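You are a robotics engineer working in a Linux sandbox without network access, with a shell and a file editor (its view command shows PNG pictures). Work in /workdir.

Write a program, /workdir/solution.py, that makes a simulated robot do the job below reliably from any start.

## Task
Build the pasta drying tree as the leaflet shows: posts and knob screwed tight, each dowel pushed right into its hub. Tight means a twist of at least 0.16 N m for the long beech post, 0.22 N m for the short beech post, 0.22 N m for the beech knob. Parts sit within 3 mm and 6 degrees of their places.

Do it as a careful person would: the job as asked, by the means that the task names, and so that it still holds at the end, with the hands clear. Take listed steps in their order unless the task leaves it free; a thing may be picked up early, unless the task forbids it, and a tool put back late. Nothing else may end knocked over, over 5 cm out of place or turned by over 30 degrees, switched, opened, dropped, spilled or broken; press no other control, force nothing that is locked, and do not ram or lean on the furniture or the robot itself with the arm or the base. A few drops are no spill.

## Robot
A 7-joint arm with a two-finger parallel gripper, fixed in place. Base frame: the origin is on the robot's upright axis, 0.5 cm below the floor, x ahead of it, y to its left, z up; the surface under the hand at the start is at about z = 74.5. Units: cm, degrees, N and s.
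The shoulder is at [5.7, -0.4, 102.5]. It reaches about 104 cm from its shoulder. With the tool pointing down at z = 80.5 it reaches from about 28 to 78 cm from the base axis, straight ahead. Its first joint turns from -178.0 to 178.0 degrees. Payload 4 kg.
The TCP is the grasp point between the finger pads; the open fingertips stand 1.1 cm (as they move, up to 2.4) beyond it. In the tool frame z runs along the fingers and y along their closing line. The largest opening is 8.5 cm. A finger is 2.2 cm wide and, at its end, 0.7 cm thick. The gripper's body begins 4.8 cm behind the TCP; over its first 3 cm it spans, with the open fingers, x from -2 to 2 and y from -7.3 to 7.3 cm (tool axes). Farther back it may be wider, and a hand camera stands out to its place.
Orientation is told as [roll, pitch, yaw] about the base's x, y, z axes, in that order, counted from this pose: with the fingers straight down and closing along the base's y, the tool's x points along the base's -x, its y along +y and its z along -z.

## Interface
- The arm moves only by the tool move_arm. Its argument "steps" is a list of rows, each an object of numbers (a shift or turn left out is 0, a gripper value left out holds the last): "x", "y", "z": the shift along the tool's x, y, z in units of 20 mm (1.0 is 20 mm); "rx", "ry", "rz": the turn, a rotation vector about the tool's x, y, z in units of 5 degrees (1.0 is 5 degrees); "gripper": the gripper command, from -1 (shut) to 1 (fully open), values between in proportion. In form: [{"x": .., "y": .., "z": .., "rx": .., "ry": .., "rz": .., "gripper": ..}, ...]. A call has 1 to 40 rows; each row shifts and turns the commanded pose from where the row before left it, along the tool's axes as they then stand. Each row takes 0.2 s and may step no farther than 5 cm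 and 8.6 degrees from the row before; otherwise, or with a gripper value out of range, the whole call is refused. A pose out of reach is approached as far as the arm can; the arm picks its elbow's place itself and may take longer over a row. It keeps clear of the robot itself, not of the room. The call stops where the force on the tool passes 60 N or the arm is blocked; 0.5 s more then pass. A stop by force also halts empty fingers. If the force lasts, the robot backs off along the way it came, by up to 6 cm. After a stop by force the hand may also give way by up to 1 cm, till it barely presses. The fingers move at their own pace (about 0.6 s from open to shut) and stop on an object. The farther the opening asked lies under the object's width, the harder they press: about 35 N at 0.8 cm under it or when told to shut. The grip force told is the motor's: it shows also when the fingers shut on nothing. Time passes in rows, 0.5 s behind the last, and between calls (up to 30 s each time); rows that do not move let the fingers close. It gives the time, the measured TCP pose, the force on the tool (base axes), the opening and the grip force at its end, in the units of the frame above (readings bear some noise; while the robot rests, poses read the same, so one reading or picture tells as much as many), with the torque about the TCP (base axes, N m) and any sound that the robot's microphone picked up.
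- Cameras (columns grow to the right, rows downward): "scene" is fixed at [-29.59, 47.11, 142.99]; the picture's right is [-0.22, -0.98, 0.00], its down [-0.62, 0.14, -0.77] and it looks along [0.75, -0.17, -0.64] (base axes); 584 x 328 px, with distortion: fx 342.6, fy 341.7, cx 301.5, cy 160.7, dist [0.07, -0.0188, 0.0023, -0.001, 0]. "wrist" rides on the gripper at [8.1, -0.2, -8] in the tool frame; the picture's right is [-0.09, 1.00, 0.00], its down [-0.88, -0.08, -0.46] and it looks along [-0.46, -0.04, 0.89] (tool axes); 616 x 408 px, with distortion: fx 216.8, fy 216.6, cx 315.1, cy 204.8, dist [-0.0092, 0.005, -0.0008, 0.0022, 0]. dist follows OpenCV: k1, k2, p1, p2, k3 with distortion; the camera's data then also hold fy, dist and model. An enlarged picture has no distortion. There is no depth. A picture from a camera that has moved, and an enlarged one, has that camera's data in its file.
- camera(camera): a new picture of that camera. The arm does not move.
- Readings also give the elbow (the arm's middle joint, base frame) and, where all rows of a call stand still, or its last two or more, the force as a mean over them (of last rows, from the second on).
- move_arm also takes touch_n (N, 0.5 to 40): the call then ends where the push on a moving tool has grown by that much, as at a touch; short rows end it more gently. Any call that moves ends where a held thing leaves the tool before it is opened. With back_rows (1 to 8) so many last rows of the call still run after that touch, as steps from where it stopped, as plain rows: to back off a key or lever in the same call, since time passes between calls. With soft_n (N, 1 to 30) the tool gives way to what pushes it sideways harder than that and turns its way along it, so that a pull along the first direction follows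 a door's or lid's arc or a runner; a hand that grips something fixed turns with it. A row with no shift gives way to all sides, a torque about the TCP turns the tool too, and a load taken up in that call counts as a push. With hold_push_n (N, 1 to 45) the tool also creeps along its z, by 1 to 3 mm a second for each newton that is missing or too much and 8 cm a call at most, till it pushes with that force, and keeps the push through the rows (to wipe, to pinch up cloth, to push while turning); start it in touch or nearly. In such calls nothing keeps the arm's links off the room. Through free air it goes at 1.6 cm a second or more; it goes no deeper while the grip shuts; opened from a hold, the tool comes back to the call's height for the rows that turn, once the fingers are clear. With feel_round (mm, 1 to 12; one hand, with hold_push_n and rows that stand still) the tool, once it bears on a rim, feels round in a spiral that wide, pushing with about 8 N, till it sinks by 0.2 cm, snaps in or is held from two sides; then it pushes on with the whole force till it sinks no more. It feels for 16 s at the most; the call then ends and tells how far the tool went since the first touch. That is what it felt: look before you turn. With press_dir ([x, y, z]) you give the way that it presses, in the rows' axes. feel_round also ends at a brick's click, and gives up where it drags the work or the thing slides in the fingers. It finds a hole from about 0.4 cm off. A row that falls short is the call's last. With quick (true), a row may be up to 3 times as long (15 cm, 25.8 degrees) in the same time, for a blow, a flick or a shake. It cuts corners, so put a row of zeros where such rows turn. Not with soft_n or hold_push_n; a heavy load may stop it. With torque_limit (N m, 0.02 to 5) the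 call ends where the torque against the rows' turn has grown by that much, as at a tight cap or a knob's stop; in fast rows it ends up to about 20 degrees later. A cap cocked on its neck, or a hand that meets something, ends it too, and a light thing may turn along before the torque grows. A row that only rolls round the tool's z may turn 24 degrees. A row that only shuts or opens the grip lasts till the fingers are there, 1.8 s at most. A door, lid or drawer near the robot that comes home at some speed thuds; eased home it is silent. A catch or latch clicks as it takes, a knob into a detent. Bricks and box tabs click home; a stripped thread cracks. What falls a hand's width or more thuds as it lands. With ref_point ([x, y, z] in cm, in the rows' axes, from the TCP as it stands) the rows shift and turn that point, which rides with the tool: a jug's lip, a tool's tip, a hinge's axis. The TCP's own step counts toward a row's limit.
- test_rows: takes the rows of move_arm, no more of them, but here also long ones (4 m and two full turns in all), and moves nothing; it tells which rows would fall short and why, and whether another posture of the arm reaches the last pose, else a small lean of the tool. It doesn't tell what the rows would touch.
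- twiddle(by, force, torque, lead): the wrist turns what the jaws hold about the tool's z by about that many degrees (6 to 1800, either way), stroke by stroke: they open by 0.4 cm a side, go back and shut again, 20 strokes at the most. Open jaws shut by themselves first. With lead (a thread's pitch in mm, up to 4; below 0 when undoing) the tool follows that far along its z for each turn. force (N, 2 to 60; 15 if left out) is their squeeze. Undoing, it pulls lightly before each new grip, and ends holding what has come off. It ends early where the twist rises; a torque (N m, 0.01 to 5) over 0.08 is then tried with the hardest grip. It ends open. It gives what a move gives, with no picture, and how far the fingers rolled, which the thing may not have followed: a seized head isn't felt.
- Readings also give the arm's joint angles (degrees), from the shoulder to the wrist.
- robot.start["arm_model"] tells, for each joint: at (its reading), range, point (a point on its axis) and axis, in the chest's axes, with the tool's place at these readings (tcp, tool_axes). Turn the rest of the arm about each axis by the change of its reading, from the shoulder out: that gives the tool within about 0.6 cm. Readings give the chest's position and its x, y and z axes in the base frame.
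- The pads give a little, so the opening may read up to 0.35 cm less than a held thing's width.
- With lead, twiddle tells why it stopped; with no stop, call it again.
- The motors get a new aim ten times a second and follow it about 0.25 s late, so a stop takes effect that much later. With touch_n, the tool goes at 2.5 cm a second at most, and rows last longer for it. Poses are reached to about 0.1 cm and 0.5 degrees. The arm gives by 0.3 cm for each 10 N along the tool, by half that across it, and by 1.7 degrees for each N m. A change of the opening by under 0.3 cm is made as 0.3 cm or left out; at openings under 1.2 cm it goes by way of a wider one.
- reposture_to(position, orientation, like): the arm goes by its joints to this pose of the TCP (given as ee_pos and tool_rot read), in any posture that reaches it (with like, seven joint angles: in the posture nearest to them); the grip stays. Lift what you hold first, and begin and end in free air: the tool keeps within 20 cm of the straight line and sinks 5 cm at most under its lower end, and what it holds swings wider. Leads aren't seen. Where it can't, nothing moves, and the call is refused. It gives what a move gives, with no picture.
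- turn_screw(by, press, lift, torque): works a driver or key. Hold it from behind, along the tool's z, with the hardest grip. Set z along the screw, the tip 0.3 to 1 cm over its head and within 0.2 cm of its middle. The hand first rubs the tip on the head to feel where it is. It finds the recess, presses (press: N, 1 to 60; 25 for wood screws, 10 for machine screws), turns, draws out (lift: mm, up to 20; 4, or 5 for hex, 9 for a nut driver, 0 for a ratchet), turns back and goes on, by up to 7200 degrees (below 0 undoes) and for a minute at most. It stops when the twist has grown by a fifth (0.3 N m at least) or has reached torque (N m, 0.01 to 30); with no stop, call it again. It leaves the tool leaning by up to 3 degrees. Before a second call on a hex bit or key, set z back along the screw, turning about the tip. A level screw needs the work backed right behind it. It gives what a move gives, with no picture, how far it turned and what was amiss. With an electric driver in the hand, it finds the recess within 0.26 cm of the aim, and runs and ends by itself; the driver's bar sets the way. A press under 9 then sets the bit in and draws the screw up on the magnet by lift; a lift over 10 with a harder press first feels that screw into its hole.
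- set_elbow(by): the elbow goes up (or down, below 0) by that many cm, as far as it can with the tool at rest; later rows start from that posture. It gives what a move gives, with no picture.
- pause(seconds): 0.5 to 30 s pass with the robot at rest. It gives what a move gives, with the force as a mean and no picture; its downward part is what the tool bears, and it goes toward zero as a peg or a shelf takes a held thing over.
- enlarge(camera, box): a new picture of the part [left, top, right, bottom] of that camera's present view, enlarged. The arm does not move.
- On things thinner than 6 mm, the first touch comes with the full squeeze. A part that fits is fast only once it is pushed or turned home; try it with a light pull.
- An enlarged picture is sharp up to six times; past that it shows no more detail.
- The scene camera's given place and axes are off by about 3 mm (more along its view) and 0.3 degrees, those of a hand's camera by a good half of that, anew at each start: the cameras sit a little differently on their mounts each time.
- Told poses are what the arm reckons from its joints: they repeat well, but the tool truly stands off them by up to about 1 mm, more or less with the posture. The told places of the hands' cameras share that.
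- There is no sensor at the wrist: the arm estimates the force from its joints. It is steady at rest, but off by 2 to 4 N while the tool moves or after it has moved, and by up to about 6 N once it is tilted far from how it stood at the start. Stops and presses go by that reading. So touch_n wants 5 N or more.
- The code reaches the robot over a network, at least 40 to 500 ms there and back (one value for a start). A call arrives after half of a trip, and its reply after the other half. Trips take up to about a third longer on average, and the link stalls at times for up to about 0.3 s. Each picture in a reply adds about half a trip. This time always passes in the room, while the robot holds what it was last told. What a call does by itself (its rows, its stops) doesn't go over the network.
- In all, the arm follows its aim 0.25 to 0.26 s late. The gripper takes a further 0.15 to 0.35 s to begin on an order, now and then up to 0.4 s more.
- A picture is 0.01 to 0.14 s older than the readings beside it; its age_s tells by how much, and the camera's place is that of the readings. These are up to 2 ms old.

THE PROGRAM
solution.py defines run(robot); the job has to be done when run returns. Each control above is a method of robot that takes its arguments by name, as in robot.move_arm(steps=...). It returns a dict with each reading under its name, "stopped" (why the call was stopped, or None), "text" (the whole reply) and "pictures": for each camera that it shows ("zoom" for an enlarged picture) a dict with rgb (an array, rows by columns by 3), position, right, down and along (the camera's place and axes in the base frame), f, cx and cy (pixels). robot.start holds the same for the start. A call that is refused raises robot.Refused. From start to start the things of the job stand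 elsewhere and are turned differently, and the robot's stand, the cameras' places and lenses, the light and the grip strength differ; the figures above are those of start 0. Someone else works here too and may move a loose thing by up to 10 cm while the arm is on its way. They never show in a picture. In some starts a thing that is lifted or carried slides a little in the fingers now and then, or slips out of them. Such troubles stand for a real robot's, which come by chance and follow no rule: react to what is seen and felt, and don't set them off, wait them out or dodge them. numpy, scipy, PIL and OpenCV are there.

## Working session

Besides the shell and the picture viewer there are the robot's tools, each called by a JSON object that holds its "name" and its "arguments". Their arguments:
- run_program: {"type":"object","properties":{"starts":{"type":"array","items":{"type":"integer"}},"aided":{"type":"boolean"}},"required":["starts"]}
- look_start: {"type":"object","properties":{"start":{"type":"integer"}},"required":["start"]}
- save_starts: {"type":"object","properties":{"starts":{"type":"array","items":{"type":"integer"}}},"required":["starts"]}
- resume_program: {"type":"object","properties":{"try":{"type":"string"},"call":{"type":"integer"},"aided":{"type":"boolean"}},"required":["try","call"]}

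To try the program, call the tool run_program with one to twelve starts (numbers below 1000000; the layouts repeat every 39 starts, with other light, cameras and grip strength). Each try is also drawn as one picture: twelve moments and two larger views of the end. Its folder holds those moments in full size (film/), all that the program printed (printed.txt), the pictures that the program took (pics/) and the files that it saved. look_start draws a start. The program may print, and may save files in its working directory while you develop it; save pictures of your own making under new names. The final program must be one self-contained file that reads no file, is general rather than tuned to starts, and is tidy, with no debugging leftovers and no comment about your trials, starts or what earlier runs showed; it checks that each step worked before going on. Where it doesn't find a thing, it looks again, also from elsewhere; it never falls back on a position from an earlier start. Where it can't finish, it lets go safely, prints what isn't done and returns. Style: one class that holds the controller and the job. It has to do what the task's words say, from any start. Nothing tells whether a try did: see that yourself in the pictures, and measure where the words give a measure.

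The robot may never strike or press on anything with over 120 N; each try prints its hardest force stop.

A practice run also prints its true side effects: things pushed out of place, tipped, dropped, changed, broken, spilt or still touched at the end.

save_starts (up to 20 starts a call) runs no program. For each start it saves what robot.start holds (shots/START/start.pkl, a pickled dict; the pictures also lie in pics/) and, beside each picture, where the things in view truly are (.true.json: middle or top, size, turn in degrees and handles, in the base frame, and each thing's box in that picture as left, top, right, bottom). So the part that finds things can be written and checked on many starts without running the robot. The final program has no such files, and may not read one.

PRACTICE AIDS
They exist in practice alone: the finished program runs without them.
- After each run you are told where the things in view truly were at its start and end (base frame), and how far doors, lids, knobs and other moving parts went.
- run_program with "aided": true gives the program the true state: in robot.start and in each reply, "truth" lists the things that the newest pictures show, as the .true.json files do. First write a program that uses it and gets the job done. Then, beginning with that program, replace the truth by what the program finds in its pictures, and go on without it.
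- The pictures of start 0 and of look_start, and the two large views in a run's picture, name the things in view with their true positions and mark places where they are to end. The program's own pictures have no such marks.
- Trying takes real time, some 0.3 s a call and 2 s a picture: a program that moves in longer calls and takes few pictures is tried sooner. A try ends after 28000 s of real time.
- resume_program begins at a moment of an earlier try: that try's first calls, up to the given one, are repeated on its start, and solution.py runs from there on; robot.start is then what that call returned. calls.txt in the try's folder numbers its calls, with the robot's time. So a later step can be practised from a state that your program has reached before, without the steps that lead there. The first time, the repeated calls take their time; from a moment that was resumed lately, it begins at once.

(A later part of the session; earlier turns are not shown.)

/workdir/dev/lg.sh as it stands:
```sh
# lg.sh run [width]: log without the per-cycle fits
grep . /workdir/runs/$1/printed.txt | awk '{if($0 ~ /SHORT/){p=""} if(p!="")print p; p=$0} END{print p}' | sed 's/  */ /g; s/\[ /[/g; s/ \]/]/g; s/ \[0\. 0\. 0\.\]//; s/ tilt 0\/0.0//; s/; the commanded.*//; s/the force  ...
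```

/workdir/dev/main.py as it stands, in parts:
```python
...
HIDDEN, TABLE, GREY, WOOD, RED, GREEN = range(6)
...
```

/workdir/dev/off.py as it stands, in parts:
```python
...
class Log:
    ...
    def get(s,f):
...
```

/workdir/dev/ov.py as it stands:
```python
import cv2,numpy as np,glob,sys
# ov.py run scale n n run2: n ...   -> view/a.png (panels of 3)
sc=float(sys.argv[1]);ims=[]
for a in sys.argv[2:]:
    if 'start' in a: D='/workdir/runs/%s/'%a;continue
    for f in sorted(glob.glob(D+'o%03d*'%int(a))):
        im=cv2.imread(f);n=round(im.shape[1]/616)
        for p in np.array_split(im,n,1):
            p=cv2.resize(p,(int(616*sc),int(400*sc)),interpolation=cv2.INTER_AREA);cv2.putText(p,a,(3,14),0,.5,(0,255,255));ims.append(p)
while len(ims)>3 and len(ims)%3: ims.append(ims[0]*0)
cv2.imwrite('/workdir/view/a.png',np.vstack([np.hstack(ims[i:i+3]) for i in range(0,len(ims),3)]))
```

View /workdir/runs/044_start725/film.png

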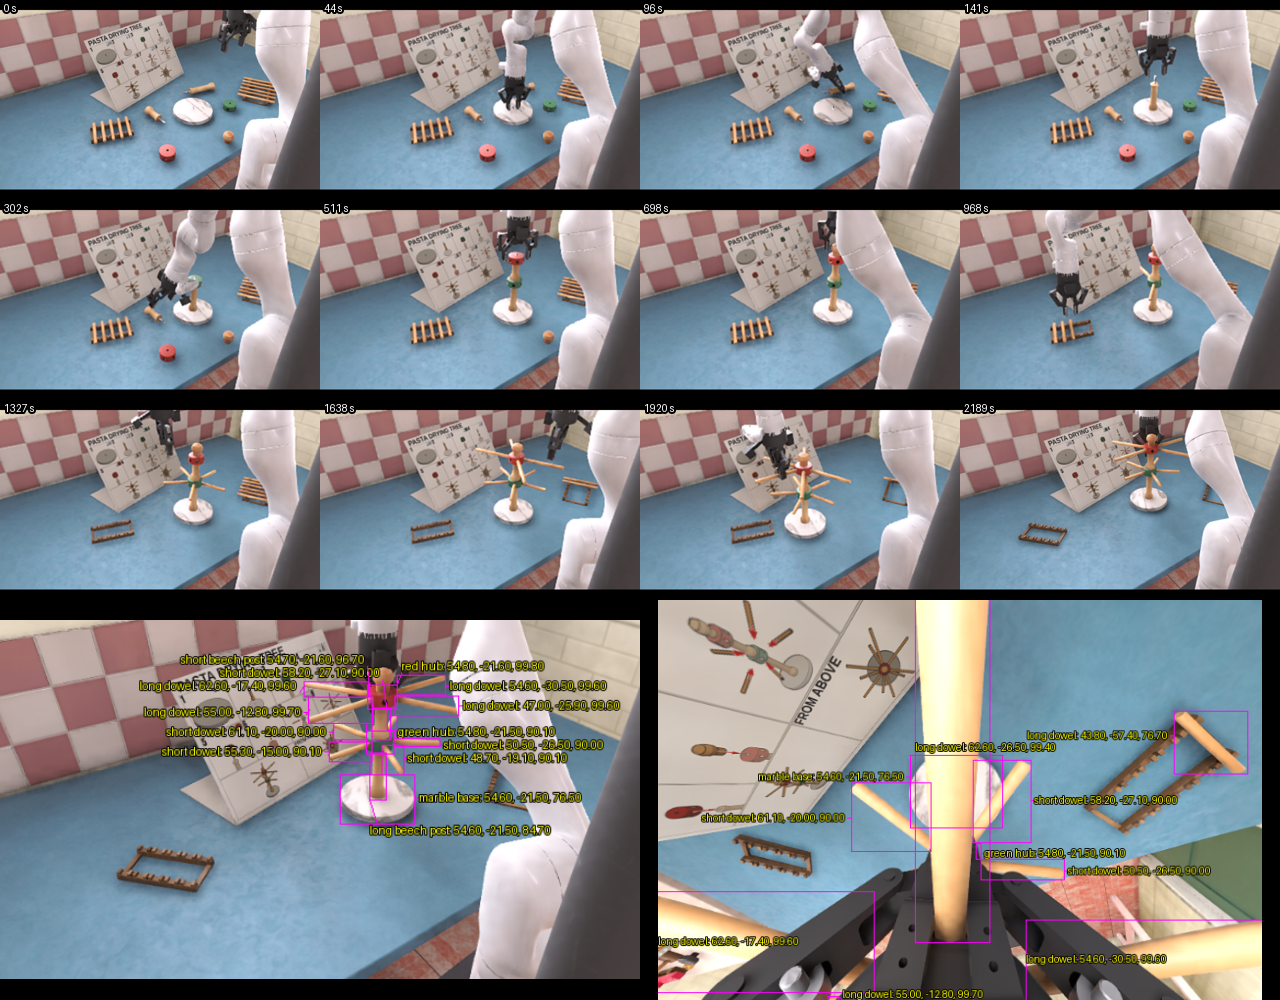

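```bash
cd /workdir && cat dev/rg.sh; sh dev/rg.sh 044_start725 654 790 190
```

```text
# rg.sh RUN from to [width]
sh /workdir/dev/lg.sh $1 ${4:-170} | awk -v a=$2 -v b=$3 '{if (substr($1,1,1)=="#") n=substr($1,2)+0; if (n>=a && n<=b) print}' | sed 's/0\.\([0-9]\)/.\1/g'
 #654 t1641 fit long dowel .91 d [0. -0. .06] [-.3 -.1 0.] ERR [.06 -.03 .04] tilt 90/9.1
 #654 t1641 GAP .06 true .11 pitch -.1
== add_branch_longdowel_redhub_4 call 654 t 1641 real 1953
 #654 t1641 plan long dowel [42.4 -54.7 76.8] ('cost .32', 0, [-54, 58, 0, 61, 8, 56, 78])
 #655 t1648 at [41.9 -54. 86.2] off [.09 -.01 .01] [.1 -.2 .1] q [-62 54 -22 58 27 68 68] [-53 52 0 59 8 65 78]
 #656 t1648 fit long dowel .90 d [.03 -.16 -.01] [0. -.1 .4] ERR [-.03 -.03 .05] tilt 90/89.9
 #658 t1652 trim off [-.03 -.01 .02] [0. -.3 -0.]
 #660 t1656 fit long dowel .88 d [-.02 .01 -0.] [0. -0. -0.] ERR [-.04 -.02 .05] tilt 90/89.9
 #662 t1659 took long dowel 1.11 1.12 36.9
 #663 t1667 at [49.3 -5.9 102.5] off [.03 -.25 .01] [-0. -0. -.2] q [-32 24 -42 87 22 77 73] [-4 19 0 88 6 73 88]
 #665 t1667 fit long dowel .90 d [.04 .02 .02] [-0. .1 -.1] ERR [.09 -.04 .01] tilt 90/89.9
 #665 t1667 fit long dowel .91 d [0. -.1 0.] ERR [.09 -.04 -.01] tilt 90/9.1
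 #666 t1670 trim off [-0. .03 -.06] [0. -0. .2]
 #667 t1670 fit red hub .91 d [.03 -.01 -0.] ERR [.05 -.07 .04] yaw -.8
 #668 t1672 trim off [-.03 .02 .05] [-.1 .1 -.3]
 #680 t1696 SHORT -.03/.34 pos [.17 .01 -.37] F [-.1 -.5 4.1] m .74 true .03
 #685 t1704 at [48.2 -4.5 105.3] off [.04 .02 -.03] [-.1 .2 .1] q [-29 20 -39 85 19 80 75] [-2 16 0 86 6 78 87]
 #687 t1706 fit red hub .92 d [-.06 .04 .01] [0. 0. .1] ERR [-.01 -.03 .05] yaw -.7
 #690 t1710 at [41.3 -4. 105.3] off [.03 .04 -.02] [-0. .2 0.] q [-22 8 -24 98 9 76 83] [-2 7 0 98 6 75 86]
 #691 t1710 fit long dowel .69 d [0. 0. -.12] [.2 -1.8 -0.] ERR [.03 -.18 -.19] tilt 90/91.8
 #691 t1710 GAP -.12 true .02 pitch -1.8
 #691 t1710 plan long dowel [47.8 -9. 99.5] ('cost .05', 0, [-8, 18, 0, 93, 8, 69, 91])
 #692 t1712 at [47.8 -8.9 108.7] off [-.01 -.06 -.04] [0. -.2 .4] q [-22 17 -22 81 14 84 86] [-6 15 0 82 8 83 91]
 #693 t1712 fit long dowel .61 d [-.03 .12 .02] [0. -0. -.2] ERR [.03 -.06 -.16] tilt 90/91.7
 #693 t1712 fit long dowel .59 d [-.51 .09 -.01] [0. -0. -2.1] ERR [-.19 -.11 -1.39] tilt 90/91.7
 #693 t1712 fit long dowel .23 d [-.04 0. 0.] [0. 0. .3] ERR [1.16 -.17 -.19] tilt 90/91.8
 #693 t1712 fit long dowel .55 d [.75 .15 -.01] [0. 0. -2.] ERR [-.16 -.05 -.19] tilt 90/91.8
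 #693 t1712 fit long dowel .58 d [.04 .01 .02] [0. -0. -.2] ERR [.1 1.03 -.16] tilt 90/91.7
 #693 t1712 fit long dowel .51 d [-.1 .18 .02] [0. -0. -.2] ERR [-.05 -1.2 -.16] tilt 90/91.7
 #695 t1716 trim off [-.04 .03 .02] [0. -.3 .1]
 #697 t1720 fit long dowel .66 d [.02 .02 0.] [0. -0. .1] ERR [.03 -.04 -.16] tilt 90/91.7
 #697 t1720 fit long dowel .63 d [.02 .01 0.] [-0. 0. .3] ERR [.01 -.04 -.46] tilt 90/91.7
 #697 t1720 fit long dowel .67 d [-.28 .01 0.] [0. 0. .1] ERR [.03 -.04 -.16] tilt 90/91.7
 #697 t1720 fit long dowel .66 d [.32 .01 0.] [0. -0. .1] ERR [.03 -.04 -.16] tilt 90/91.7
 #697 t1720 fit long dowel .67 d [.04 -0. 0.] [0. -0. .1] ERR [.05 .24 -.16] tilt 90/91.7
 #697 t1720 fit long dowel .58 d [0. .01 0.] [0. 0. .1] ERR [.01 -.35 -.16] tilt 90/91.7
 #699 t1722 fit red hub .74 d [.01 -.01 -0.] ERR [.01 -.04 .05] yaw -.7
 #712 t1766 at [50. -5. 104.8] off [.66 .41 -2.82] [-1.5 -.3 -.2] q [-21 20 -26 84 16 77 79] [-2 18 0 85 7 76 87]
 #714 t1766 fit long dowel .51 d [-.53 .39 .01] [-.1 -.4 -2.9] ERR [.04 -.3 .14] tilt 106/9.9
 #714 t1766 fit long dowel .62 d [.04 0. -.13] [-0. -7.7 -0.] ERR [.06 -.33 -.77] tilt 106/98.5
 #715 t1766 fit long dowel .55 d [.01 .09 .02] [-0. .3 -.9] ERR [.04 .24 .15] tilt 106/9.1
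 #715 t1766 fit long dowel .61 d [-.46 .03 .65] [-.1 3.2 -.1] ERR [.03 -.31 -.02] tilt 106/86.9
 #717 t1766 fit long dowel .51 d [-.52 .39 -.01] [-.1 -.5 -2.9] ERR [.03 -.31 .13] tilt 106/9.9
 #717 t1766 fit long dowel .64 d [.05 0. -.08] [0. -7.7 -0.] ERR [.05 -.34 -.83] tilt 106/98.6
 #718 t1771 trim off [-.32 -.2 1.01] [1.3 -.2 0.]
 #719 t1771 fit red hub .53 d [.22 .03 -0.] [0. 0. -0.] ERR [.72 -4.11 -.76] tilt 24/.0 yaw 4.3
 #720 t1773 trim off [-.12 -.14 .69] [.5 .7 .3]
 #726 t1785 SHORT .64/.16 pos [.15 -.12 .48] F [-3.1 .1 1.] m .53 true 1.11
 #730 t1792 at [48.2 -4.8 105.] off [-.27 -.13 .26] [.1 -.7 -.1] q [-23 19 -30 86 16 79 78] [-2 16 0 87 7 77 87]
 #732 t1794 fit red hub .10 d [0. 0. -0.] ERR [-.68 -13.31 .04] yaw .3
Trouble: the red hub is not where it was.
 #734 t1800 at [56.9 18.2 115.7] off [.04 -.11 .2] [-.2 -.2 0.] q [7 22 -21 63 10 81 -7] [20 20 0 64 0 81 0]
 #736 t1804 at [60. -.6 115.8] off [.03 -0. .14] [.1 0. .2] q [-10 21 -14 64 6 80 -4] [-1 20 0 64 0 80 0]
 #738 t1809 at [56.5 -19.1 115.9] off [-.01 -.08 -.04] [-.1 0. -.2] q [-24 20 -6 64 3 81 -2] [-21 20 0 64 0 81 0]
 #740 t1812 at [46.8 -35.5 115.9] off [.06 .08 -.02] [.1 0. .1] q [-40 20 2 64 -1 81 1] [-41 20 0 64 0 81 0]
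 #742 t1815 at [32.1 -47.3 115.8] off [-.03 .02 .06] [.1 0. -.1] q [-56 20 8 64 -3 80 3] [-61 20 0 64 0 80 0]
 #743 t1815 fit base .73 d [-.43 .01 0.] ERR [-.1 .05 .08] S .937/.941
 #743 t1815 survey 1 missing {}
 #744 t1823 at [47.1 -15.4 105.2] off [0. .04 .06] [-.3 .1 -.2] q [-21 20 6 82 -7 81 -68] [-24 20 0 82 -6 81 -70]
 #746 t1829 at [59.3 -5.6 105.3] off [.01 -0. -.03] [-.1 -0. .3] q [-12 38 -13 53 7 96 -5] [-6 37 0 53 0 96 0]
 #748 t1836 at [49.5 6.5 105.2] off [-.01 .01 -.01] [0. .1 .1] q [-10 23 -34 81 18 83 59] [12 19 0 82 6 81 70]
 #749 t1836 fit red hub .86 d [-.07 .07 -.01] [0. 0. -0.] ERR [.04 -.09 .04]
 #749 t1836 fit red hub .84 d [-0. -0. -0.] [0. 0. -.5] ERR [.03 -.1 .03] yaw .0
 #750 t1838 at [49.1 8.7 105.2] off [-.02 -.03 .03] [0. .1 .1] q [-8 23 -35 81 18 83 58] [15 20 0 82 6 81 70]
 #751 t1838 fit red hub .90 d [.01 .04 0.] [0. 0. -0.] ERR [.04 -.06 .04] yaw -.0
 #753 t1840 at [42.2 9.2 105.2] off [-.03 .03 .01] [-.1 0. 0.] q [-10 14 -36 93 14 79 57] [19 11 0 93 6 78 66]
 #754 t1840 fit long dowel .79 d [0. 0. .62] [-3.9 -1.8 0.] ERR [.06 -.09 -0.] tilt 88/91.8
 #754 t1840 GAP 1.15 true 1.18 pitch -1.8
 #754 t1840 plan long dowel [49.5 5.5 99.5] ('cost .03', 0, [11, 21, 0, 88, 8, 73, 69])
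 #756 t1844 at [49.5 5.6 108.6] off [.01 .03 .01] [-0. -.1 -.1] q [-10 23 -35 75 20 90 58] [13 19 0 76 7 87 69]
 #757 t1844 fit long dowel .75 d [-.03 .01 0.] [-0. 0. -.1] ERR [.05 -.08 -0.] tilt 88/91.8
 #757 t1844 fit long dowel .69 d [-.09 -.05 0.] [0. -0. -.2] ERR [-0. -.15 -1.19] tilt 88/91.8
 #757 t1844 fit long dowel .29 d [-.57 .07 0.] [-0. -0. -2.6] ERR [1.03 -.07 -0.] tilt 88/91.9
 #757 t1844 fit long dowel .75 d [1.17 .01 0.] [-0. -0. -.1] ERR [.05 -.08 -0.] tilt 88/91.8
 #757 t1844 fit long dowel .65 d [.11 -.23 .03] [-.1 0. -.1] ERR [.19 .87 .01] tilt 88/92.0
 #757 t1844 fit long dowel .68 d [-.19 .06 .01] [-0. 0. -.1] ERR [-.11 -1.24 0.] tilt 88/91.8
 #759 t1848 trim off [.02 .06 -.03] [-0. -.1 -.2]
 #761 t1852 fit long dowel .81 d [-.02 -.01 0.] [-0. 0. -.1] ERR [.04 -.1 0.] tilt 88/91.8
 #761 t1852 fit long dowel .79 d [-.03 -.01 0.] [-0. 0. -.1] ERR [.03 -.09 -.3] tilt 88/91.8
 #761 t1852 fit long dowel .82 d [-.31 -.01 0.] [0. -0. -0.] ERR [.05 -.09 0.] tilt 88/91.8
 #761 t1852 fit long dowel .82 d [.28 -.02 0.] [-0. -0. -.1] ERR [.04 -.1 0.] tilt 88/91.8
 #761 t1852 fit long dowel .80 d [.02 -.01 0.] [-0. 0. -.1] ERR [.08 .21 0.] tilt 88/91.8
 #761 t1852 fit long dowel .72 d [-.06 .01 0.] [-0. 0. -.1] ERR [0. -.37 0.] tilt 88/91.8
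 #777 t1883 SHORT -.06/.27 pos [-.11 -.11 -.33] F [1.3 3.1 2.9] m .77 true .07
 #781 t1890 at [49.9 8.4 105.1] off [-.24 -.03 .12] [.1 -.1 -.1] q [-7 24 -34 79 18 84 56] [15 21 0 80 6 82 67]
 #783 t1892 fit red hub .85 d [.18 -.06 .01] [0. 0. -.1] ERR [.07 -0. .04] yaw 1.9
 #785 t1894 at [42.9 9.4 105.] off [-.05 -.05 .14] [-.1 -0. -.1] q [-9 16 -35 91 14 80 54] [19 12 0 92 6 78 63]
 #786 t1894 fit long dowel .68 d [0. -0. -.12] [-1.8 -1.5 -0.] ERR [.03 -.27 -.26] tilt 91/91.5
 #786 t1894 GAP -.12 true .15 pitch -1.5
 #786 t1894 plan long dowel [49.3 4.2 99.5] ('cost .04', 0, [9, 20, 0, 89, 8, 73, 72])
 #788 t1898 at [49.3 4.2 108.7] off [-.03 .01 -.05] [0. -.2 .2] q [-11 22 -33 76 18 89 63] [11 18 0 77 7 87 73]
 #789 t1898 fit long dowel .80 d [-.01 .18 .01] [.1 -0. -.1] ERR [.04 -.1 -.24] tilt 91/91.4
 #789 t1898 fit long dowel .69 d [-.06 .13 0.] [0. -0. -.1] ERR [-.02 -.15 -1.45] tilt 91/91.5
 #789 t1898 fit long dowel .39 d [-.68 -.09 -.01] [0. -0. -2.3] ERR [.85 -.4 -.26] tilt 91/91.5
 #789 t1898 fit long dowel .80 d [1.19 .18 .01] [.1 -0. -.1] ERR [.04 -.1 -.24] tilt 91/91.4
 #789 t1898 fit long dowel .77 d [.1 -0. .01] [0. -0. -.1] ERR [.15 .92 -.24] tilt 91/91.4
 #789 t1898 fit long dowel .72 d [-.13 .19 .01] [.1 -0. -.1] ERR [-.09 -1.28 -.24] tilt 91/91.4
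```

```bash
cd /workdir && sh dev/rg.sh 044_start725 794 920 230 | grep -v "fit long dowel .[0-9]* d \[.*\] \[.*\] ERR.*tilt 91" | cut -c1-230; python dev/ov.py 1 044_start725 691 786
```

```text
 #795 t1907 fit red hub .76 d [.07 .01 -0.] ERR [.13 .01 .04] yaw 1.9
 #808 t1952 at [51.1 8.4 104.8] off [.83 .23 -2.87] [-1.4 .1 -.1] q [-6 25 -32 79 19 82 59] [15 21 0 80 6 79 70]
 #810 t1952 fit long dowel .32 d [-.1 .17 -.27] [-0. -1.3 -1.4] ERR [0. .26 .11] tilt 107/91.4
 #810 t1952 fit long dowel .52 d [-.61 .09 .42] [-.1 1.7 -.3] ERR [.01 -.39 -.01] tilt 107/89.7
 #811 t1952 fit long dowel .51 d [.01 .1 .03] [0. .3 -1.] ERR [-.02 .36 0.] tilt 106/89.8
 #811 t1952 fit long dowel .56 d [-.71 .01 .19] [-0. -0. -.1] ERR [-.07 -.37 -.11] tilt 106/89.8
 #813 t1952 fit long dowel .54 d [-.71 .14 .09] [-0. .4 -1.2] ERR [-.04 -.36 .04] tilt 106/89.7
 #813 t1952 fit long dowel .54 d [-0. .03 0.] [-0. .2 -.1] ERR [-.03 -.36 .06] tilt 106/89.5
 #814 t1957 trim off [-.03 .01 .49] [.3 -.1 -.3]
 #815 t1957 fit red hub .57 d [-.06 .51 -0.] ERR [-.23 -4.88 -.97] tilt 19/.0 yaw 1.9
 #816 t1959 trim off [-.02 -.04 .28] [.1 .2 .2]
 #826 t1979 SHORT 1.30/.49 pos [-.79 -.31 .82] F [-.4 2.5 4.1] m .50 true .47
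Trouble: the long dowel did not enter its hole.
 #837 t2014 move_arm [47.97 18. 95.93] F [0. 2. -8.] q [11 30 -23 86 16 72 16] ['stopped in row 9: the force on the tool passed its limit at 70 N (the readings are from after the stop)
Trouble: the arm was stopped on its way.
 #839 t2019 at [51.2 9.4 115.6] off [.15 .01 .33] [-.5 -1.3 -.3] q [0 10 -15 77 4 78 -3] [12 10 0 78 1 78 0]
 #841 t2021 at [51.6 -6.4 115.9] off [.06 .03 -.02] [-.4 -.4 0.] q [-12 9 -5 78 1 77 -1] [-8 9 0 78 0 77 0]
 #843 t2024 at [46.8 -21.4 115.9] off [.07 -.02 0.] [-.2 .1 -.1] q [-24 8 5 79 -1 77 1] [-28 8 0 79 0 77 0]
 #845 t2026 at [37. -33.9 115.9] off [-.04 .05 -.05] [0. -.3 -0.] q [-36 8 14 79 -3 77 3] [-48 8 0 79 0 77 0]
 #847 t2029 at [23.8 -42.5 115.9] off [.06 -.04 .01] [.1 .1 -.4] q [-48 8 24 80 -5 77 4] [-67 8 0 79 0 77 0]
 #848 t2029 survey 1 missing {}
 #849 t2040 at [51. 8.5 102.] off [-.02 .16 .03] [.2 -.2 .4] q [1 25 -20 82 14 78 61] [15 23 0 82 6 77 68]
 #851 t2040 fit long dowel .50 d [-0. -.04 0.] [0. 0. -1.3] ERR [-.43 -2.29 -5.29] tilt 93/9.1
 #851 t2040 fit long dowel .64 d [.57 -.05 -4.81] [-.1 -4.7 .4] ERR [-.32 -1.21 -1.21] tilt 93/94.8
 #852 t2040 fit long dowel .59 d [-0. -.16 -0.] [0. -0. -.2] ERR [-.4 -2.29 -5.29] tilt 93/9.2
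 #852 t2040 fit long dowel .59 d [.06 -0. -0.] [0. 0. -.1] ERR [-.41 -2.23 -5.29] tilt 93/9.1
 #854 t2040 fit long dowel .50 d [-0. -.1 .01] [.1 0. .3] ERR [-.28 -2.3 -5.3] tilt 93/9.1
 #854 t2040 fit long dowel .49 d [-.01 0. -.01] [-0. -.1 -0.] ERR [-.28 -2.31 -5.31] tilt 93/9.2
Trouble: the long dowel sits badly in the fingers.
 #856 t2046 move_arm [47.61 17.65 95.24] F [-2. -2. -6.] q [16 29 -14 87 11 71 18] ['stopped in row 8: the force on the tool passed its limit at 87 N (the readings are from after the stop)
Trouble: the arm was stopped on its way.
 #858 t2051 at [56.8 31.9 115.7] off [-.04 .17 .18] [.5 -.2 -.3] q [26 30 -12 48 6 86 -3] [32 30 0 49 -1 86 1]
 #860 t2056 at [65.4 8.5 115.6] off [-.07 .09 .29] [.5 -.3 .1] q [6 30 -4 49 2 86 -1] [8 30 0 49 -1 86 0]
 #862 t2063 at [63.8 -16.4 115.8] off [.05 0. .15] [0. -.3 -.1] q [-12 30 8 48 -5 86 3] [-16 30 0 48 0 86 0]
 #864 t2068 at [52. -38.5 115.7] off [-.04 -.01 .19] [.1 -.2 .1] q [-34 30 14 49 -8 86 4] [-40 30 0 49 0 86 0]
 #866 t2071 at [32.3 -53.9 115.7] off [-.07 -.02 .17] [.2 -.4 .1] q [-55 30 20 49 -12 87 6] [-64 30 0 48 0 86 0]
 #867 t2071 fit base .35 d [1.59 1.56 0.] ERR [48.72 23.8 -18.52] tilt 19/.0 S .937/.941
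 #867 t2071 fit base .17 d [-.34 -.14 0.] ERR [72.89 101.91 -18.52] tilt 19/.0 S .937/.941
 #867 t2071 survey 1 missing {}
 #868 t2083 at [5.9 8.6 101.9] off [.02 .03 .1] [-0. 0. 0.] q [4 24 -16 82 13 77 63] [15 23 0 83 6 76 68]
 #870 t2083 fit long dowel .57 d [0. .19 -.01] [-0. -0. -.1] ERR [0. -2.35 -5.36] tilt 98/9.0
 #870 t2083 fit long dowel .57 d [.01 0. -.04] [-0. -0. -0.] ERR [.01 -2.33 -5.33] tilt 98/9.1
 #871 t2083 fit long dowel .60 d [-0. -.34 -0.] [0. -0. 0.] ERR [-.51 -2.3 -5.36] tilt 99/9.0
 #871 t2083 fit long dowel .61 d [-.1 -.04 -.14] [0. -.7 .1] ERR [-.53 -2.39 -5.3] tilt 99/9.7
 #873 t2083 fit long dowel .48 d [-0. -.09 .01] [.1 .1 .3] ERR [-.22 -2.33 -5.37] tilt 99/89.9
 #873 t2083 fit long dowel .45 d [-.04 -.04 .22] [.1 .6 .1] ERR [-.25 -2.4 -5.51] tilt 99/89.4
Trouble: the long dowel sits badly in the fingers.
== withdraw call 873 t 2083 real 3359
 #874 t2093 move_arm [62.49 -28.56 97.57] F [1. -0. -10.] q [-25 47 6 47 -5 84 -1] ['stopped in row 39: the force on the tool passed its limit at 98 N (the readings are from after the stop)
Trouble: the arm was stopped on its way.
 #876 t2099 at [27.6 -49.4 116.] off [-.02 .04 -.16] [-.3 -.6 -.2] q [-56 20 17 63 -7 82 5] [-66 20 0 63 0 82 0]
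 #878 t2102 at [41.4 -4.6 115.9] off [-.08 .04 -.01] [-.3 0. .2] q [-42 20 11 64 -4 81 3] [-49 20 0 64 0 80 0]
 #880 t2105 at [52.1 -28.2 115.8] off [-.01 .02 .06] [.1 -.1 -.2] q [-29 20 4 64 -2 80 2] [-31 20 0 64 0 81 0]
 #882 t2107 at [58.4 -13. 115.8] off [-.02 -.05 .03] [-.1 0. .3] q [-15 20 -2 64 1 80 -1] [-14 20 0 64 0 80 0]
 #884 t2112 at [59.8 3.3 115.9] off [-.07 -.03 0.] [0. -.1 -0.] q [-2 20 -8 64 4 81 -2] [4 20 0 64 0 81 0]
 #885 t2112 fit base .18 d [.25 .08 0.] ERR [46.58 44.73 -18.82] tilt 19/.0 S .937/.941
 #885 t2112 survey 1 missing {}
 #886 t2123 move_arm [43.39 3.04 95.32] F [-0. -2. -5.] q [25 33 -22 81 11 73 -20] ['stopped in row 30: the force on the tool passed its limit at 71 N (the readings are from after the stop)
Trouble: the arm was stopped on its way.
 #888 t2127 move_arm [46.05 31.62 95.31] F [-0. -1. -7.] q [26 38 -21 73 11 78 -18] ['stopped in row 6: the force on the tool passed its limit at 85 N (the readings are from after the stop)
Trouble: the arm was stopped on its way.
 #890 t2132 at [49. 15.5 115.7] off [-.31 .01 .08] [.1 .4 .2] q [5 8 -18 80 3 76 -3] [20 8 0 80 0 76 0]
 #892 t2134 at [51.7 -3.6 115.8] off [-.16 .06 .07] [0. .6 .3] q [-10 8 -6 80 1 76 -1] [-5 8 0 80 0 76 0]
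 #894 t2137 at [46.3 -22.1 115.7] off [-.09 .04 .13] [.1 .1 .3] q [-24 8 6 80 -1 76 1] [-29 8 0 79 0 76 0]
 #896 t2140 at [33.7 -36.7 115.8] off [-.05 .03 .12] [-.1 .1 -0.] q [-38 8 18 80 -3 76 3] [-53 8 0 79 0 76 0]
 #898 t2144 at [16.4 -44.9 115.8] off [.01 -.06 .12] [.3 -.1 .1] q [-53 8 30 80 -6 77 5] [-77 8 0 79 0 77 0]
 #899 t2144 fit base .33 d [-2.12 -3.69 0.] ERR [87.41 74.36 -18.82] tilt 20/.0 S .937/.941
 #899 t2144 survey 1 missing {}
 #900 t2150 move_arm [32.91 -39.23 96.98] F [1. -1. -10.] q [-43 25 16 89 -5 65 14] ['stopped in row 11: the force on the tool passed its limit at 71 N (the readings are from after the stop)
Trouble: the arm was stopped on its way.
 #902 t2154 move_arm [36.25 -36.76 95.37] F [0. 0. -11.] q [-41 31 14 83 -4 72 17] ['stopped in row 6: the force on the tool passed its limit at 93 N (the readings are from after the stop)
Trouble: the arm was stopped on its way.
 #904 t2160 at [48.3 -42.1 116.2] off [-.27 .24 -.38] [-.2 .8 -0.] q [-38 28 15 51 -8 85 5] [-45 28 0 50 0 85 0]
 #906 t2163 at [6.7 -24.6 115.9] off [-.03 .08 -.01] [-.3 .2 .2] q [-20 29 9 50 -5 86 2] [-24 29 0 49 0 86 0]
 #908 t2169 at [65.8 -3.9 115.8] off [-.02 0. .03] [-.3 .2 .1] q [-3 29 2 49 -1 86 0] [-3 29 0 49 0 85 0]
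 #910 t2175 at [63.4 17.4 115.9] off [-.04 -.12 .01] [.1 .1 -.3] q [13 30 -8 49 4 86 -2] [17 29 0 49 0 86 0]
 #912 t2178 at [53.7 36.3 115.8] off [-.05 -.03 .12] [-.3 .2 -0.] q [32 30 -13 49 8 86 -4] [37 29 0 49 0 85 0]
 #913 t2178 survey 1 missing {}
 #914 t2189 move_arm [60. -24.89 95.28] F [-1. 3. -6.] q [-22 48 8 50 -7 88 -3] ['stopped in row 34: the force on the tool passed its limit at 74 N (the readings are from after the stop)
Trouble: the arm was stopped on its way.
Not done: push in long dowel 5, push in long dowel 6.
END calls 914 t 2189 real 3862 mount [-.06 .02 -.37] [.01 .01 .01] [.1 -.03]
```

View /workdir/view/a.png

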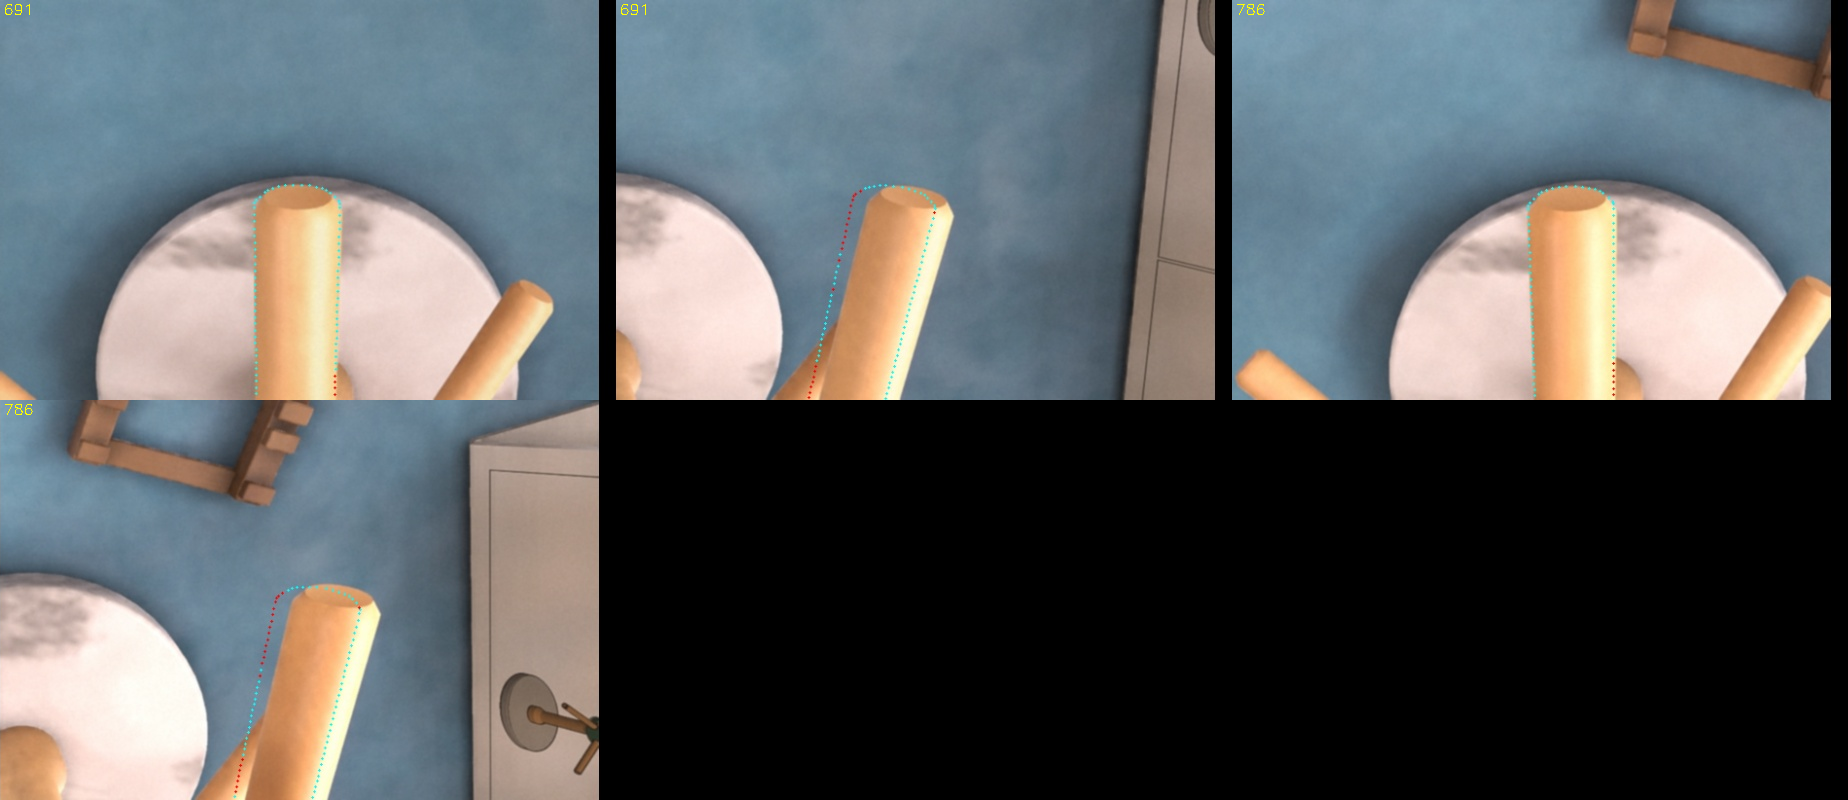

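```bash
cd /workdir/dev && cat off.py && cat > t20.py <<'E'
from off import *
L=Log('044_start725')
b,part,views,f=L.get(691)
v=views[1]
y=300
for x in range(205,335,6): print(x,v.rgb[y,x].round(),(v.tint[y,x]-b.neutral).round(2),v.labels[y,x])
E
python t20.py
```

```text
# offline replay of logged fits
import sys,glob
exec(open('/workdir/dev/main.py').read()+open('/workdir/dev/harness.py').read());KEEP=0
PAL=np.array([[0,0,0],[200,90,30],[190,190,190],[60,160,230],[0,0,220],[0,170,0]],np.uint8)
class Log:
    def __init__(s,run): s.fits,s.pics,s.lens=pickle.load(open('/workdir/runs/%s/log.pkl'%run,'rb'))
    def get(s,f):
        if isinstance(f,int): f=[x for x in s.fits if x['n']==f][-1]
        b=Dev.__new__(Dev);vars(b).update(pickle.loads(zlib.decompress(f['state'])));b.lens=s.lens;vars(b).setdefault('dowel_lightness',getattr(s,'dl',1.));b.quiet=True;vars(b).setdefault('letdowns',[])
        b.robot=Record(n=f['n'],clock=0,truth=f['truth']);views=[];keep=b.tool,b.opening
        for i in f['views']:
            p,b.opening=s.pics[i];views.append(b.view({**p,'rgb':cv2.imdecode(p['rgb'],1)[...,::-1]}))
        b.place_tool(keep[0]);b.opening=keep[1];part=None
        if 'pose' in f:
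            part=next((p for p in b.tree+b.loose+[b.held] if p and p.kind==f['kind'] and np.allclose(p.pose,f['pose'],atol=1e-3)),None) or new_part(f['kind'],f['pose']);part.holes=f['holes']
        return b,part,views,f
def sheet(ims,cols=3,w=500):
    ims=[cv2.resize(i,None,fx=min(w/i.shape[1],w*.66/i.shape[0]),fy=min(w/i.shape[1],w*.66/i.shape[0]),interpolation=cv2.INTER_AREA) for i in ims]
    H=max(i.shape[0] for i in ims);W=max(i.shape[1] for i in ims)
    ims=[cv2.copyMakeBorder(i,0,H-i.shape[0],0,W-i.shape[1],0) for i in ims]
    while len(ims)%cols: ims.append(ims[0]*0)
    cv2.imwrite('/workdir/view/a.png',np.vstack([np.hstack(ims[i:i+cols]) for i in range(0,len(ims),cols)]))
205 [ 99. 122. 140.] [-0.3   0.15] 1
211 [100. 123. 141.] [-0.29  0.15] 1
217 [ 95. 119. 133.] [-0.31  0.13] 1
223 [100. 124. 140.] [-0.3   0.14] 1
229 [100. 123. 139.] [-0.29  0.14] 1
235 [138. 130. 127.] [-0.04  0.  ] 2
241 [195. 135.  91.] [ 0.25 -0.34] 3
247 [194. 134.  89.] [ 0.25 -0.36] 3
253 [195. 137.  90.] [ 0.24 -0.36] 3
259 [203. 143.  94.] [ 0.23 -0.37] 3
265 [211. 150. 103.] [ 0.23 -0.33] 3
271 [220. 158. 111.] [ 0.22 -0.31] 3
277 [230. 166. 118.] [ 0.21 -0.3 ] 3
283 [242. 174. 122.] [ 0.21 -0.31] 3
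289 [255. 192. 137.] [ 0.17 -0.29] 3
295 [254. 208. 152.] [ 0.09 -0.27] 3
301 [252. 222. 169.] [ 0.02 -0.23] 3
307 [254. 248. 205.] [-0.08 -0.15] 5
313 [255. 251. 225.] [-0.09 -0.08] 5
319 [255. 248. 201.] [-0.07 -0.17] 5
325 [131. 132. 132.] [-0.11  0.03] 1
331 [100. 117. 133.] [-0.24  0.15] 1
```

```bash
cd /workdir
sh dev/rg.sh 044_start829 185 270 200 | grep " at \|plan\|==" ; for r in 044_start829 044_start725; do grep -h " at \[" runs/$r/printed.txt | sed 's/.*q \[//; s/\].*//' | awk '{if ($2<8) print}' | head -20; echo; done
```

```text
 #187 t826 twiddle [44.78 25.4 104.76] F [1. -1. -1.] q [48 22 23 80 -8 80 -53] ['fingers rolled: 12.0', 'strokes: 3', 'stopped: the twist at the wrist rose to the torque asked for']
 #188 t838 twiddle [44.75 25.42 104.8] F [1. -1. 1.] q [49 22 23 80 -8 80 -57] ['fingers rolled: 2.0', 'strokes: 2', 'stopped: the twist at the wrist rose to the torque asked for']
== add_branch_shortdowel_greenhub_0 call 192 t 842 real 696
 #193 t845 at [5.9 16.2 95.7] off [0. -.05 .05] [0. -0. .1] q [33 30 27 87 -20 70 -59] [16 28 0 86 -6 67 -71]
 #195 t852 at [54. 31.5 95.8] off [-.04 -.1 .03] [-.2 0. -.1] q [37 45 8 56 -6 86 4] [33 45 0 56 0 85 0]
 #197 t860 at [38.9 34.5 95.8] off [-.09 -.01 -.06] [.1 -.1 -.3] q [45 29 -7 86 10 68 68] [50 28 0 86 6 68 71]
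 #198 t860 plan short dowel [45.6 57.4 76.1] ('cost .69', 0, [52, 60, 0, 60, -9, 52, -160])
 #199 t868 at [45.2 54.5 85.4] off [-.02 .03 -.02] [-.1 -0. -0.] q [67 56 39 60 -44 68 -142] [51 53 0 59 -9 60 -160]
 #207 t888 at [34. 18.7 93.1] off [.14 .1 0.] [-.1 -.2 .2] q [89 54 113 126 -59 88 -98] [27 7 0 125 -11 39 -162]
 #225 t917 at [35.6 18. 95.7] off [.1 0. .06] [-.1 .2 -.1] q [91 15 74 118 -20 54 -148] [31 8 0 117 -1 50 -172]
 #229 t920 at [39.9 12.5 95.7] off [.03 -.04 .02] [-.2 .1 -.1] q [74 17 70 116 -24 56 -134] [18 10 0 114 -3 51 -159]
 #230 t920 plan short dowel [38.5 2.5 9.2] ('cost .46', 0, [26, 13, 0, 121, -12, 38, -160])
 #231 t922 at [36.8 18.2 99.1] off [-0. -.01 .03] [0. -0. .1] q [89 8 74 116 -19 56 -149] [24 4 0 114 -9 53 -162]
 #250 t956 at [36. 18.7 95.7] off [-.3 0. .04] [.2 -.2 .1] q [86 13 66 118 -17 52 -153] [32 8 0 116 -1 50 -173]
 #254 t960 at [4.3 13.2 95.7] off [-.08 .01 .03] [0. -.1 0.] q [71 16 64 115 -21 54 -139] [19 10 0 114 -2 50 -160]
== add_branch_shortdowel_greenhub_1 call 255 t 960 real 818
 #255 t960 plan short dowel [42.5 58.6 76.1] ('cost .46', 0, [55, 59, 0, 62, -9, 51, -162])
 #256 t967 at [42.2 55.6 85.4] off [.07 .02 .01] [-.3 .3 -.2] q [72 57 44 63 -48 69 -141] [54 52 0 62 -9 58 -162]
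 #265 t989 at [57.1 24.1 93.] off [-.22 .03 .01] [.2 .5 .4] q [38 50 36 58 -28 89 -6] [23 47 0 57 -4 85 -21]
  63    5   46  105  -12   70 -141
  77   -1   55  105   -2   71 -149

-32   5 -24 107  10  66 150
-103    4  -89  106    7   69  157
```

```bash
cd /workdir && cat > solution.py <<'E'
def run(robot):
    print(robot.start['text'])
    for i in range(3):
        r=robot.set_elbow(by=20); print(r['joint angles'], r['elbow'], r['text'].count('out of reach'))
    for i in range(4):
        r=robot.move_arm(steps=[{'z':-.5}]*5); print(r['ee_pos'],r['joint angles'], [l for l in r['text'].split('\n') if 'reach' in l])
E
```

```text
(no output)
```

{"name": "resume_program", "arguments": {"try": "042_start829", "call": 230}}

```text
start 829: the program ran to its end; ended at 953 s after 7 calls; force stops 0; side effects: none; picture: runs/045_start829/film.png
truly, at the start (base frame, cm): marble base middle [47.8, 25.3, 75.7], turned -70.0 degrees; green hub middle [31.8, 16.9, 75.4], turned -140.0 degrees; short dowel middle [33.6, 62.6, 76.0], turned -23.0 degrees; short dowel middle [36.6, 61.3, 76.0], turned -23.0 degrees; short dowel middle [39.4, 60.2, 76.0], turned -23.0 degrees; short dowel middle [42.6, 58.9, 76.0], turned -23.0 degrees; short dowel middle [45.6, 57.6, 76.0], turned -23.0 degrees; red hub middle [33.6, 39.5, 75.4], turned 76.0 degrees; long dowel middle [63.6, 4.8, 76.0], turned -57.0 degrees; long dowel middle [65.2, 2.2, 76.0], turned -57.0 degrees; long dowel middle [67.1, -0.6, 76.0], turned -57.0 degrees; long dowel middle [68.9, -3.3, 76.0], turned -57.0 degrees; long dowel middle [70.7, -6.0, 76.0], turned -57.0 degrees; long dowel middle [72.5, -8.7, 76.0], turned -57.0 degrees; long beech post middle [60.8, 19.2,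 75.8], turned -114.0 degrees; short beech post middle [53.0, 52.0, 75.8], turned -142.0 degrees
truly, at the end (base frame, cm): marble base middle [44.4, 25.3, 75.7], turned -79.0 degrees; green hub middle [44.4, 25.3, 90.3], turned -145.0 degrees; short dowel middle [33.7, 62.6, 76.0], turned -23.0 degrees; short dowel middle [36.7, 61.3, 76.0], turned -23.0 degrees; short dowel middle [39.6, 60.1, 76.0], turned -23.0 degrees; short dowel middle [42.6, 58.8, 76.0], turned -23.0 degrees; short dowel middle [38.0, 20.8, 90.3], turned -55.0 degrees; red hub middle [44.3, 25.3, 100.7], turned 44.0 degrees; long dowel middle [63.6, 4.8, 76.0], turned -57.0 degrees; long dowel middle [65.2, 2.2, 76.0], turned -57.0 degrees; long dowel middle [67.1, -0.6, 76.0], turned -57.0 degrees; long dowel middle [68.9, -3.3, 76.0], turned -57.0 degrees; long dowel middle [70.7, -6.0, 76.0], turned -57.0 degrees; long dowel middle [72.5, -8.7, 76.0], turned -57.0 degrees; long beech post middle [44.4, 25.3, 84.5], turned -167.0 degrees; short beech post middle [44.4, 25.3, 97.4], turned -45.0 degrees
clock: 944.0
ee_pos: [35.36, 18.58, 96.5]
tool_rot: [1.6, -6.9, 35.0]
contact_force: [0.5, -1.0, 1.0]
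moment: [0.03, 0.02, 0.06]
gripper_width: 3.17
gripper_force: 0.0
joint angles: [174.9, -6.8, 145.5, 117.5, 2.0, 50.2, -175.2]
elbow: [10.7, 1.3, 144.33]
out of reach, approached as far as the arm can: row 3 (row 3: joint 1, 7 at its end (1 is at the shoulder); short by 0.7 cm and 2.0 degrees)
joints allow a turn about the tool's z of: [0.0, -360.0]
chest position: [0.01, -0.01, 102.48]
chest axes: [[1.0, 0.0, 0.0], [0.0, 1.0, 0.0], [0.0, 0.0, 1.0]]
[174.9, -6.8, 145.4, 117.5, 2.0, 50.2, -175.1] [10.7, 1.3, 144.33] 1
[174.9, -6.8, 145.4, 117.5, 2.0, 50.2, -175.1] [10.7, 1.3, 144.33] 1
[174.9, -6.8, 145.4, 117.5, 2.0, 50.2, -175.1] [10.7, 1.3, 144.33] 1
[34.96, 18.12, 101.43] [170.6, -1.5, 143.8, 112.1, -1.9, 60.1, -170.8] []
[34.51, 17.7, 106.44] [158.3, 3.2, 135.2, 105.7, -5.4, 70.2, -166.7] []
[34.13, 17.19, 111.36] [146.9, 7.7, 129.4, 98.5, -9.6, 80.3, -161.6] []
[33.69, 16.73, 116.35] [157.6, 7.0, 139.8, 90.0, -7.9, 89.2, -163.3] []
```

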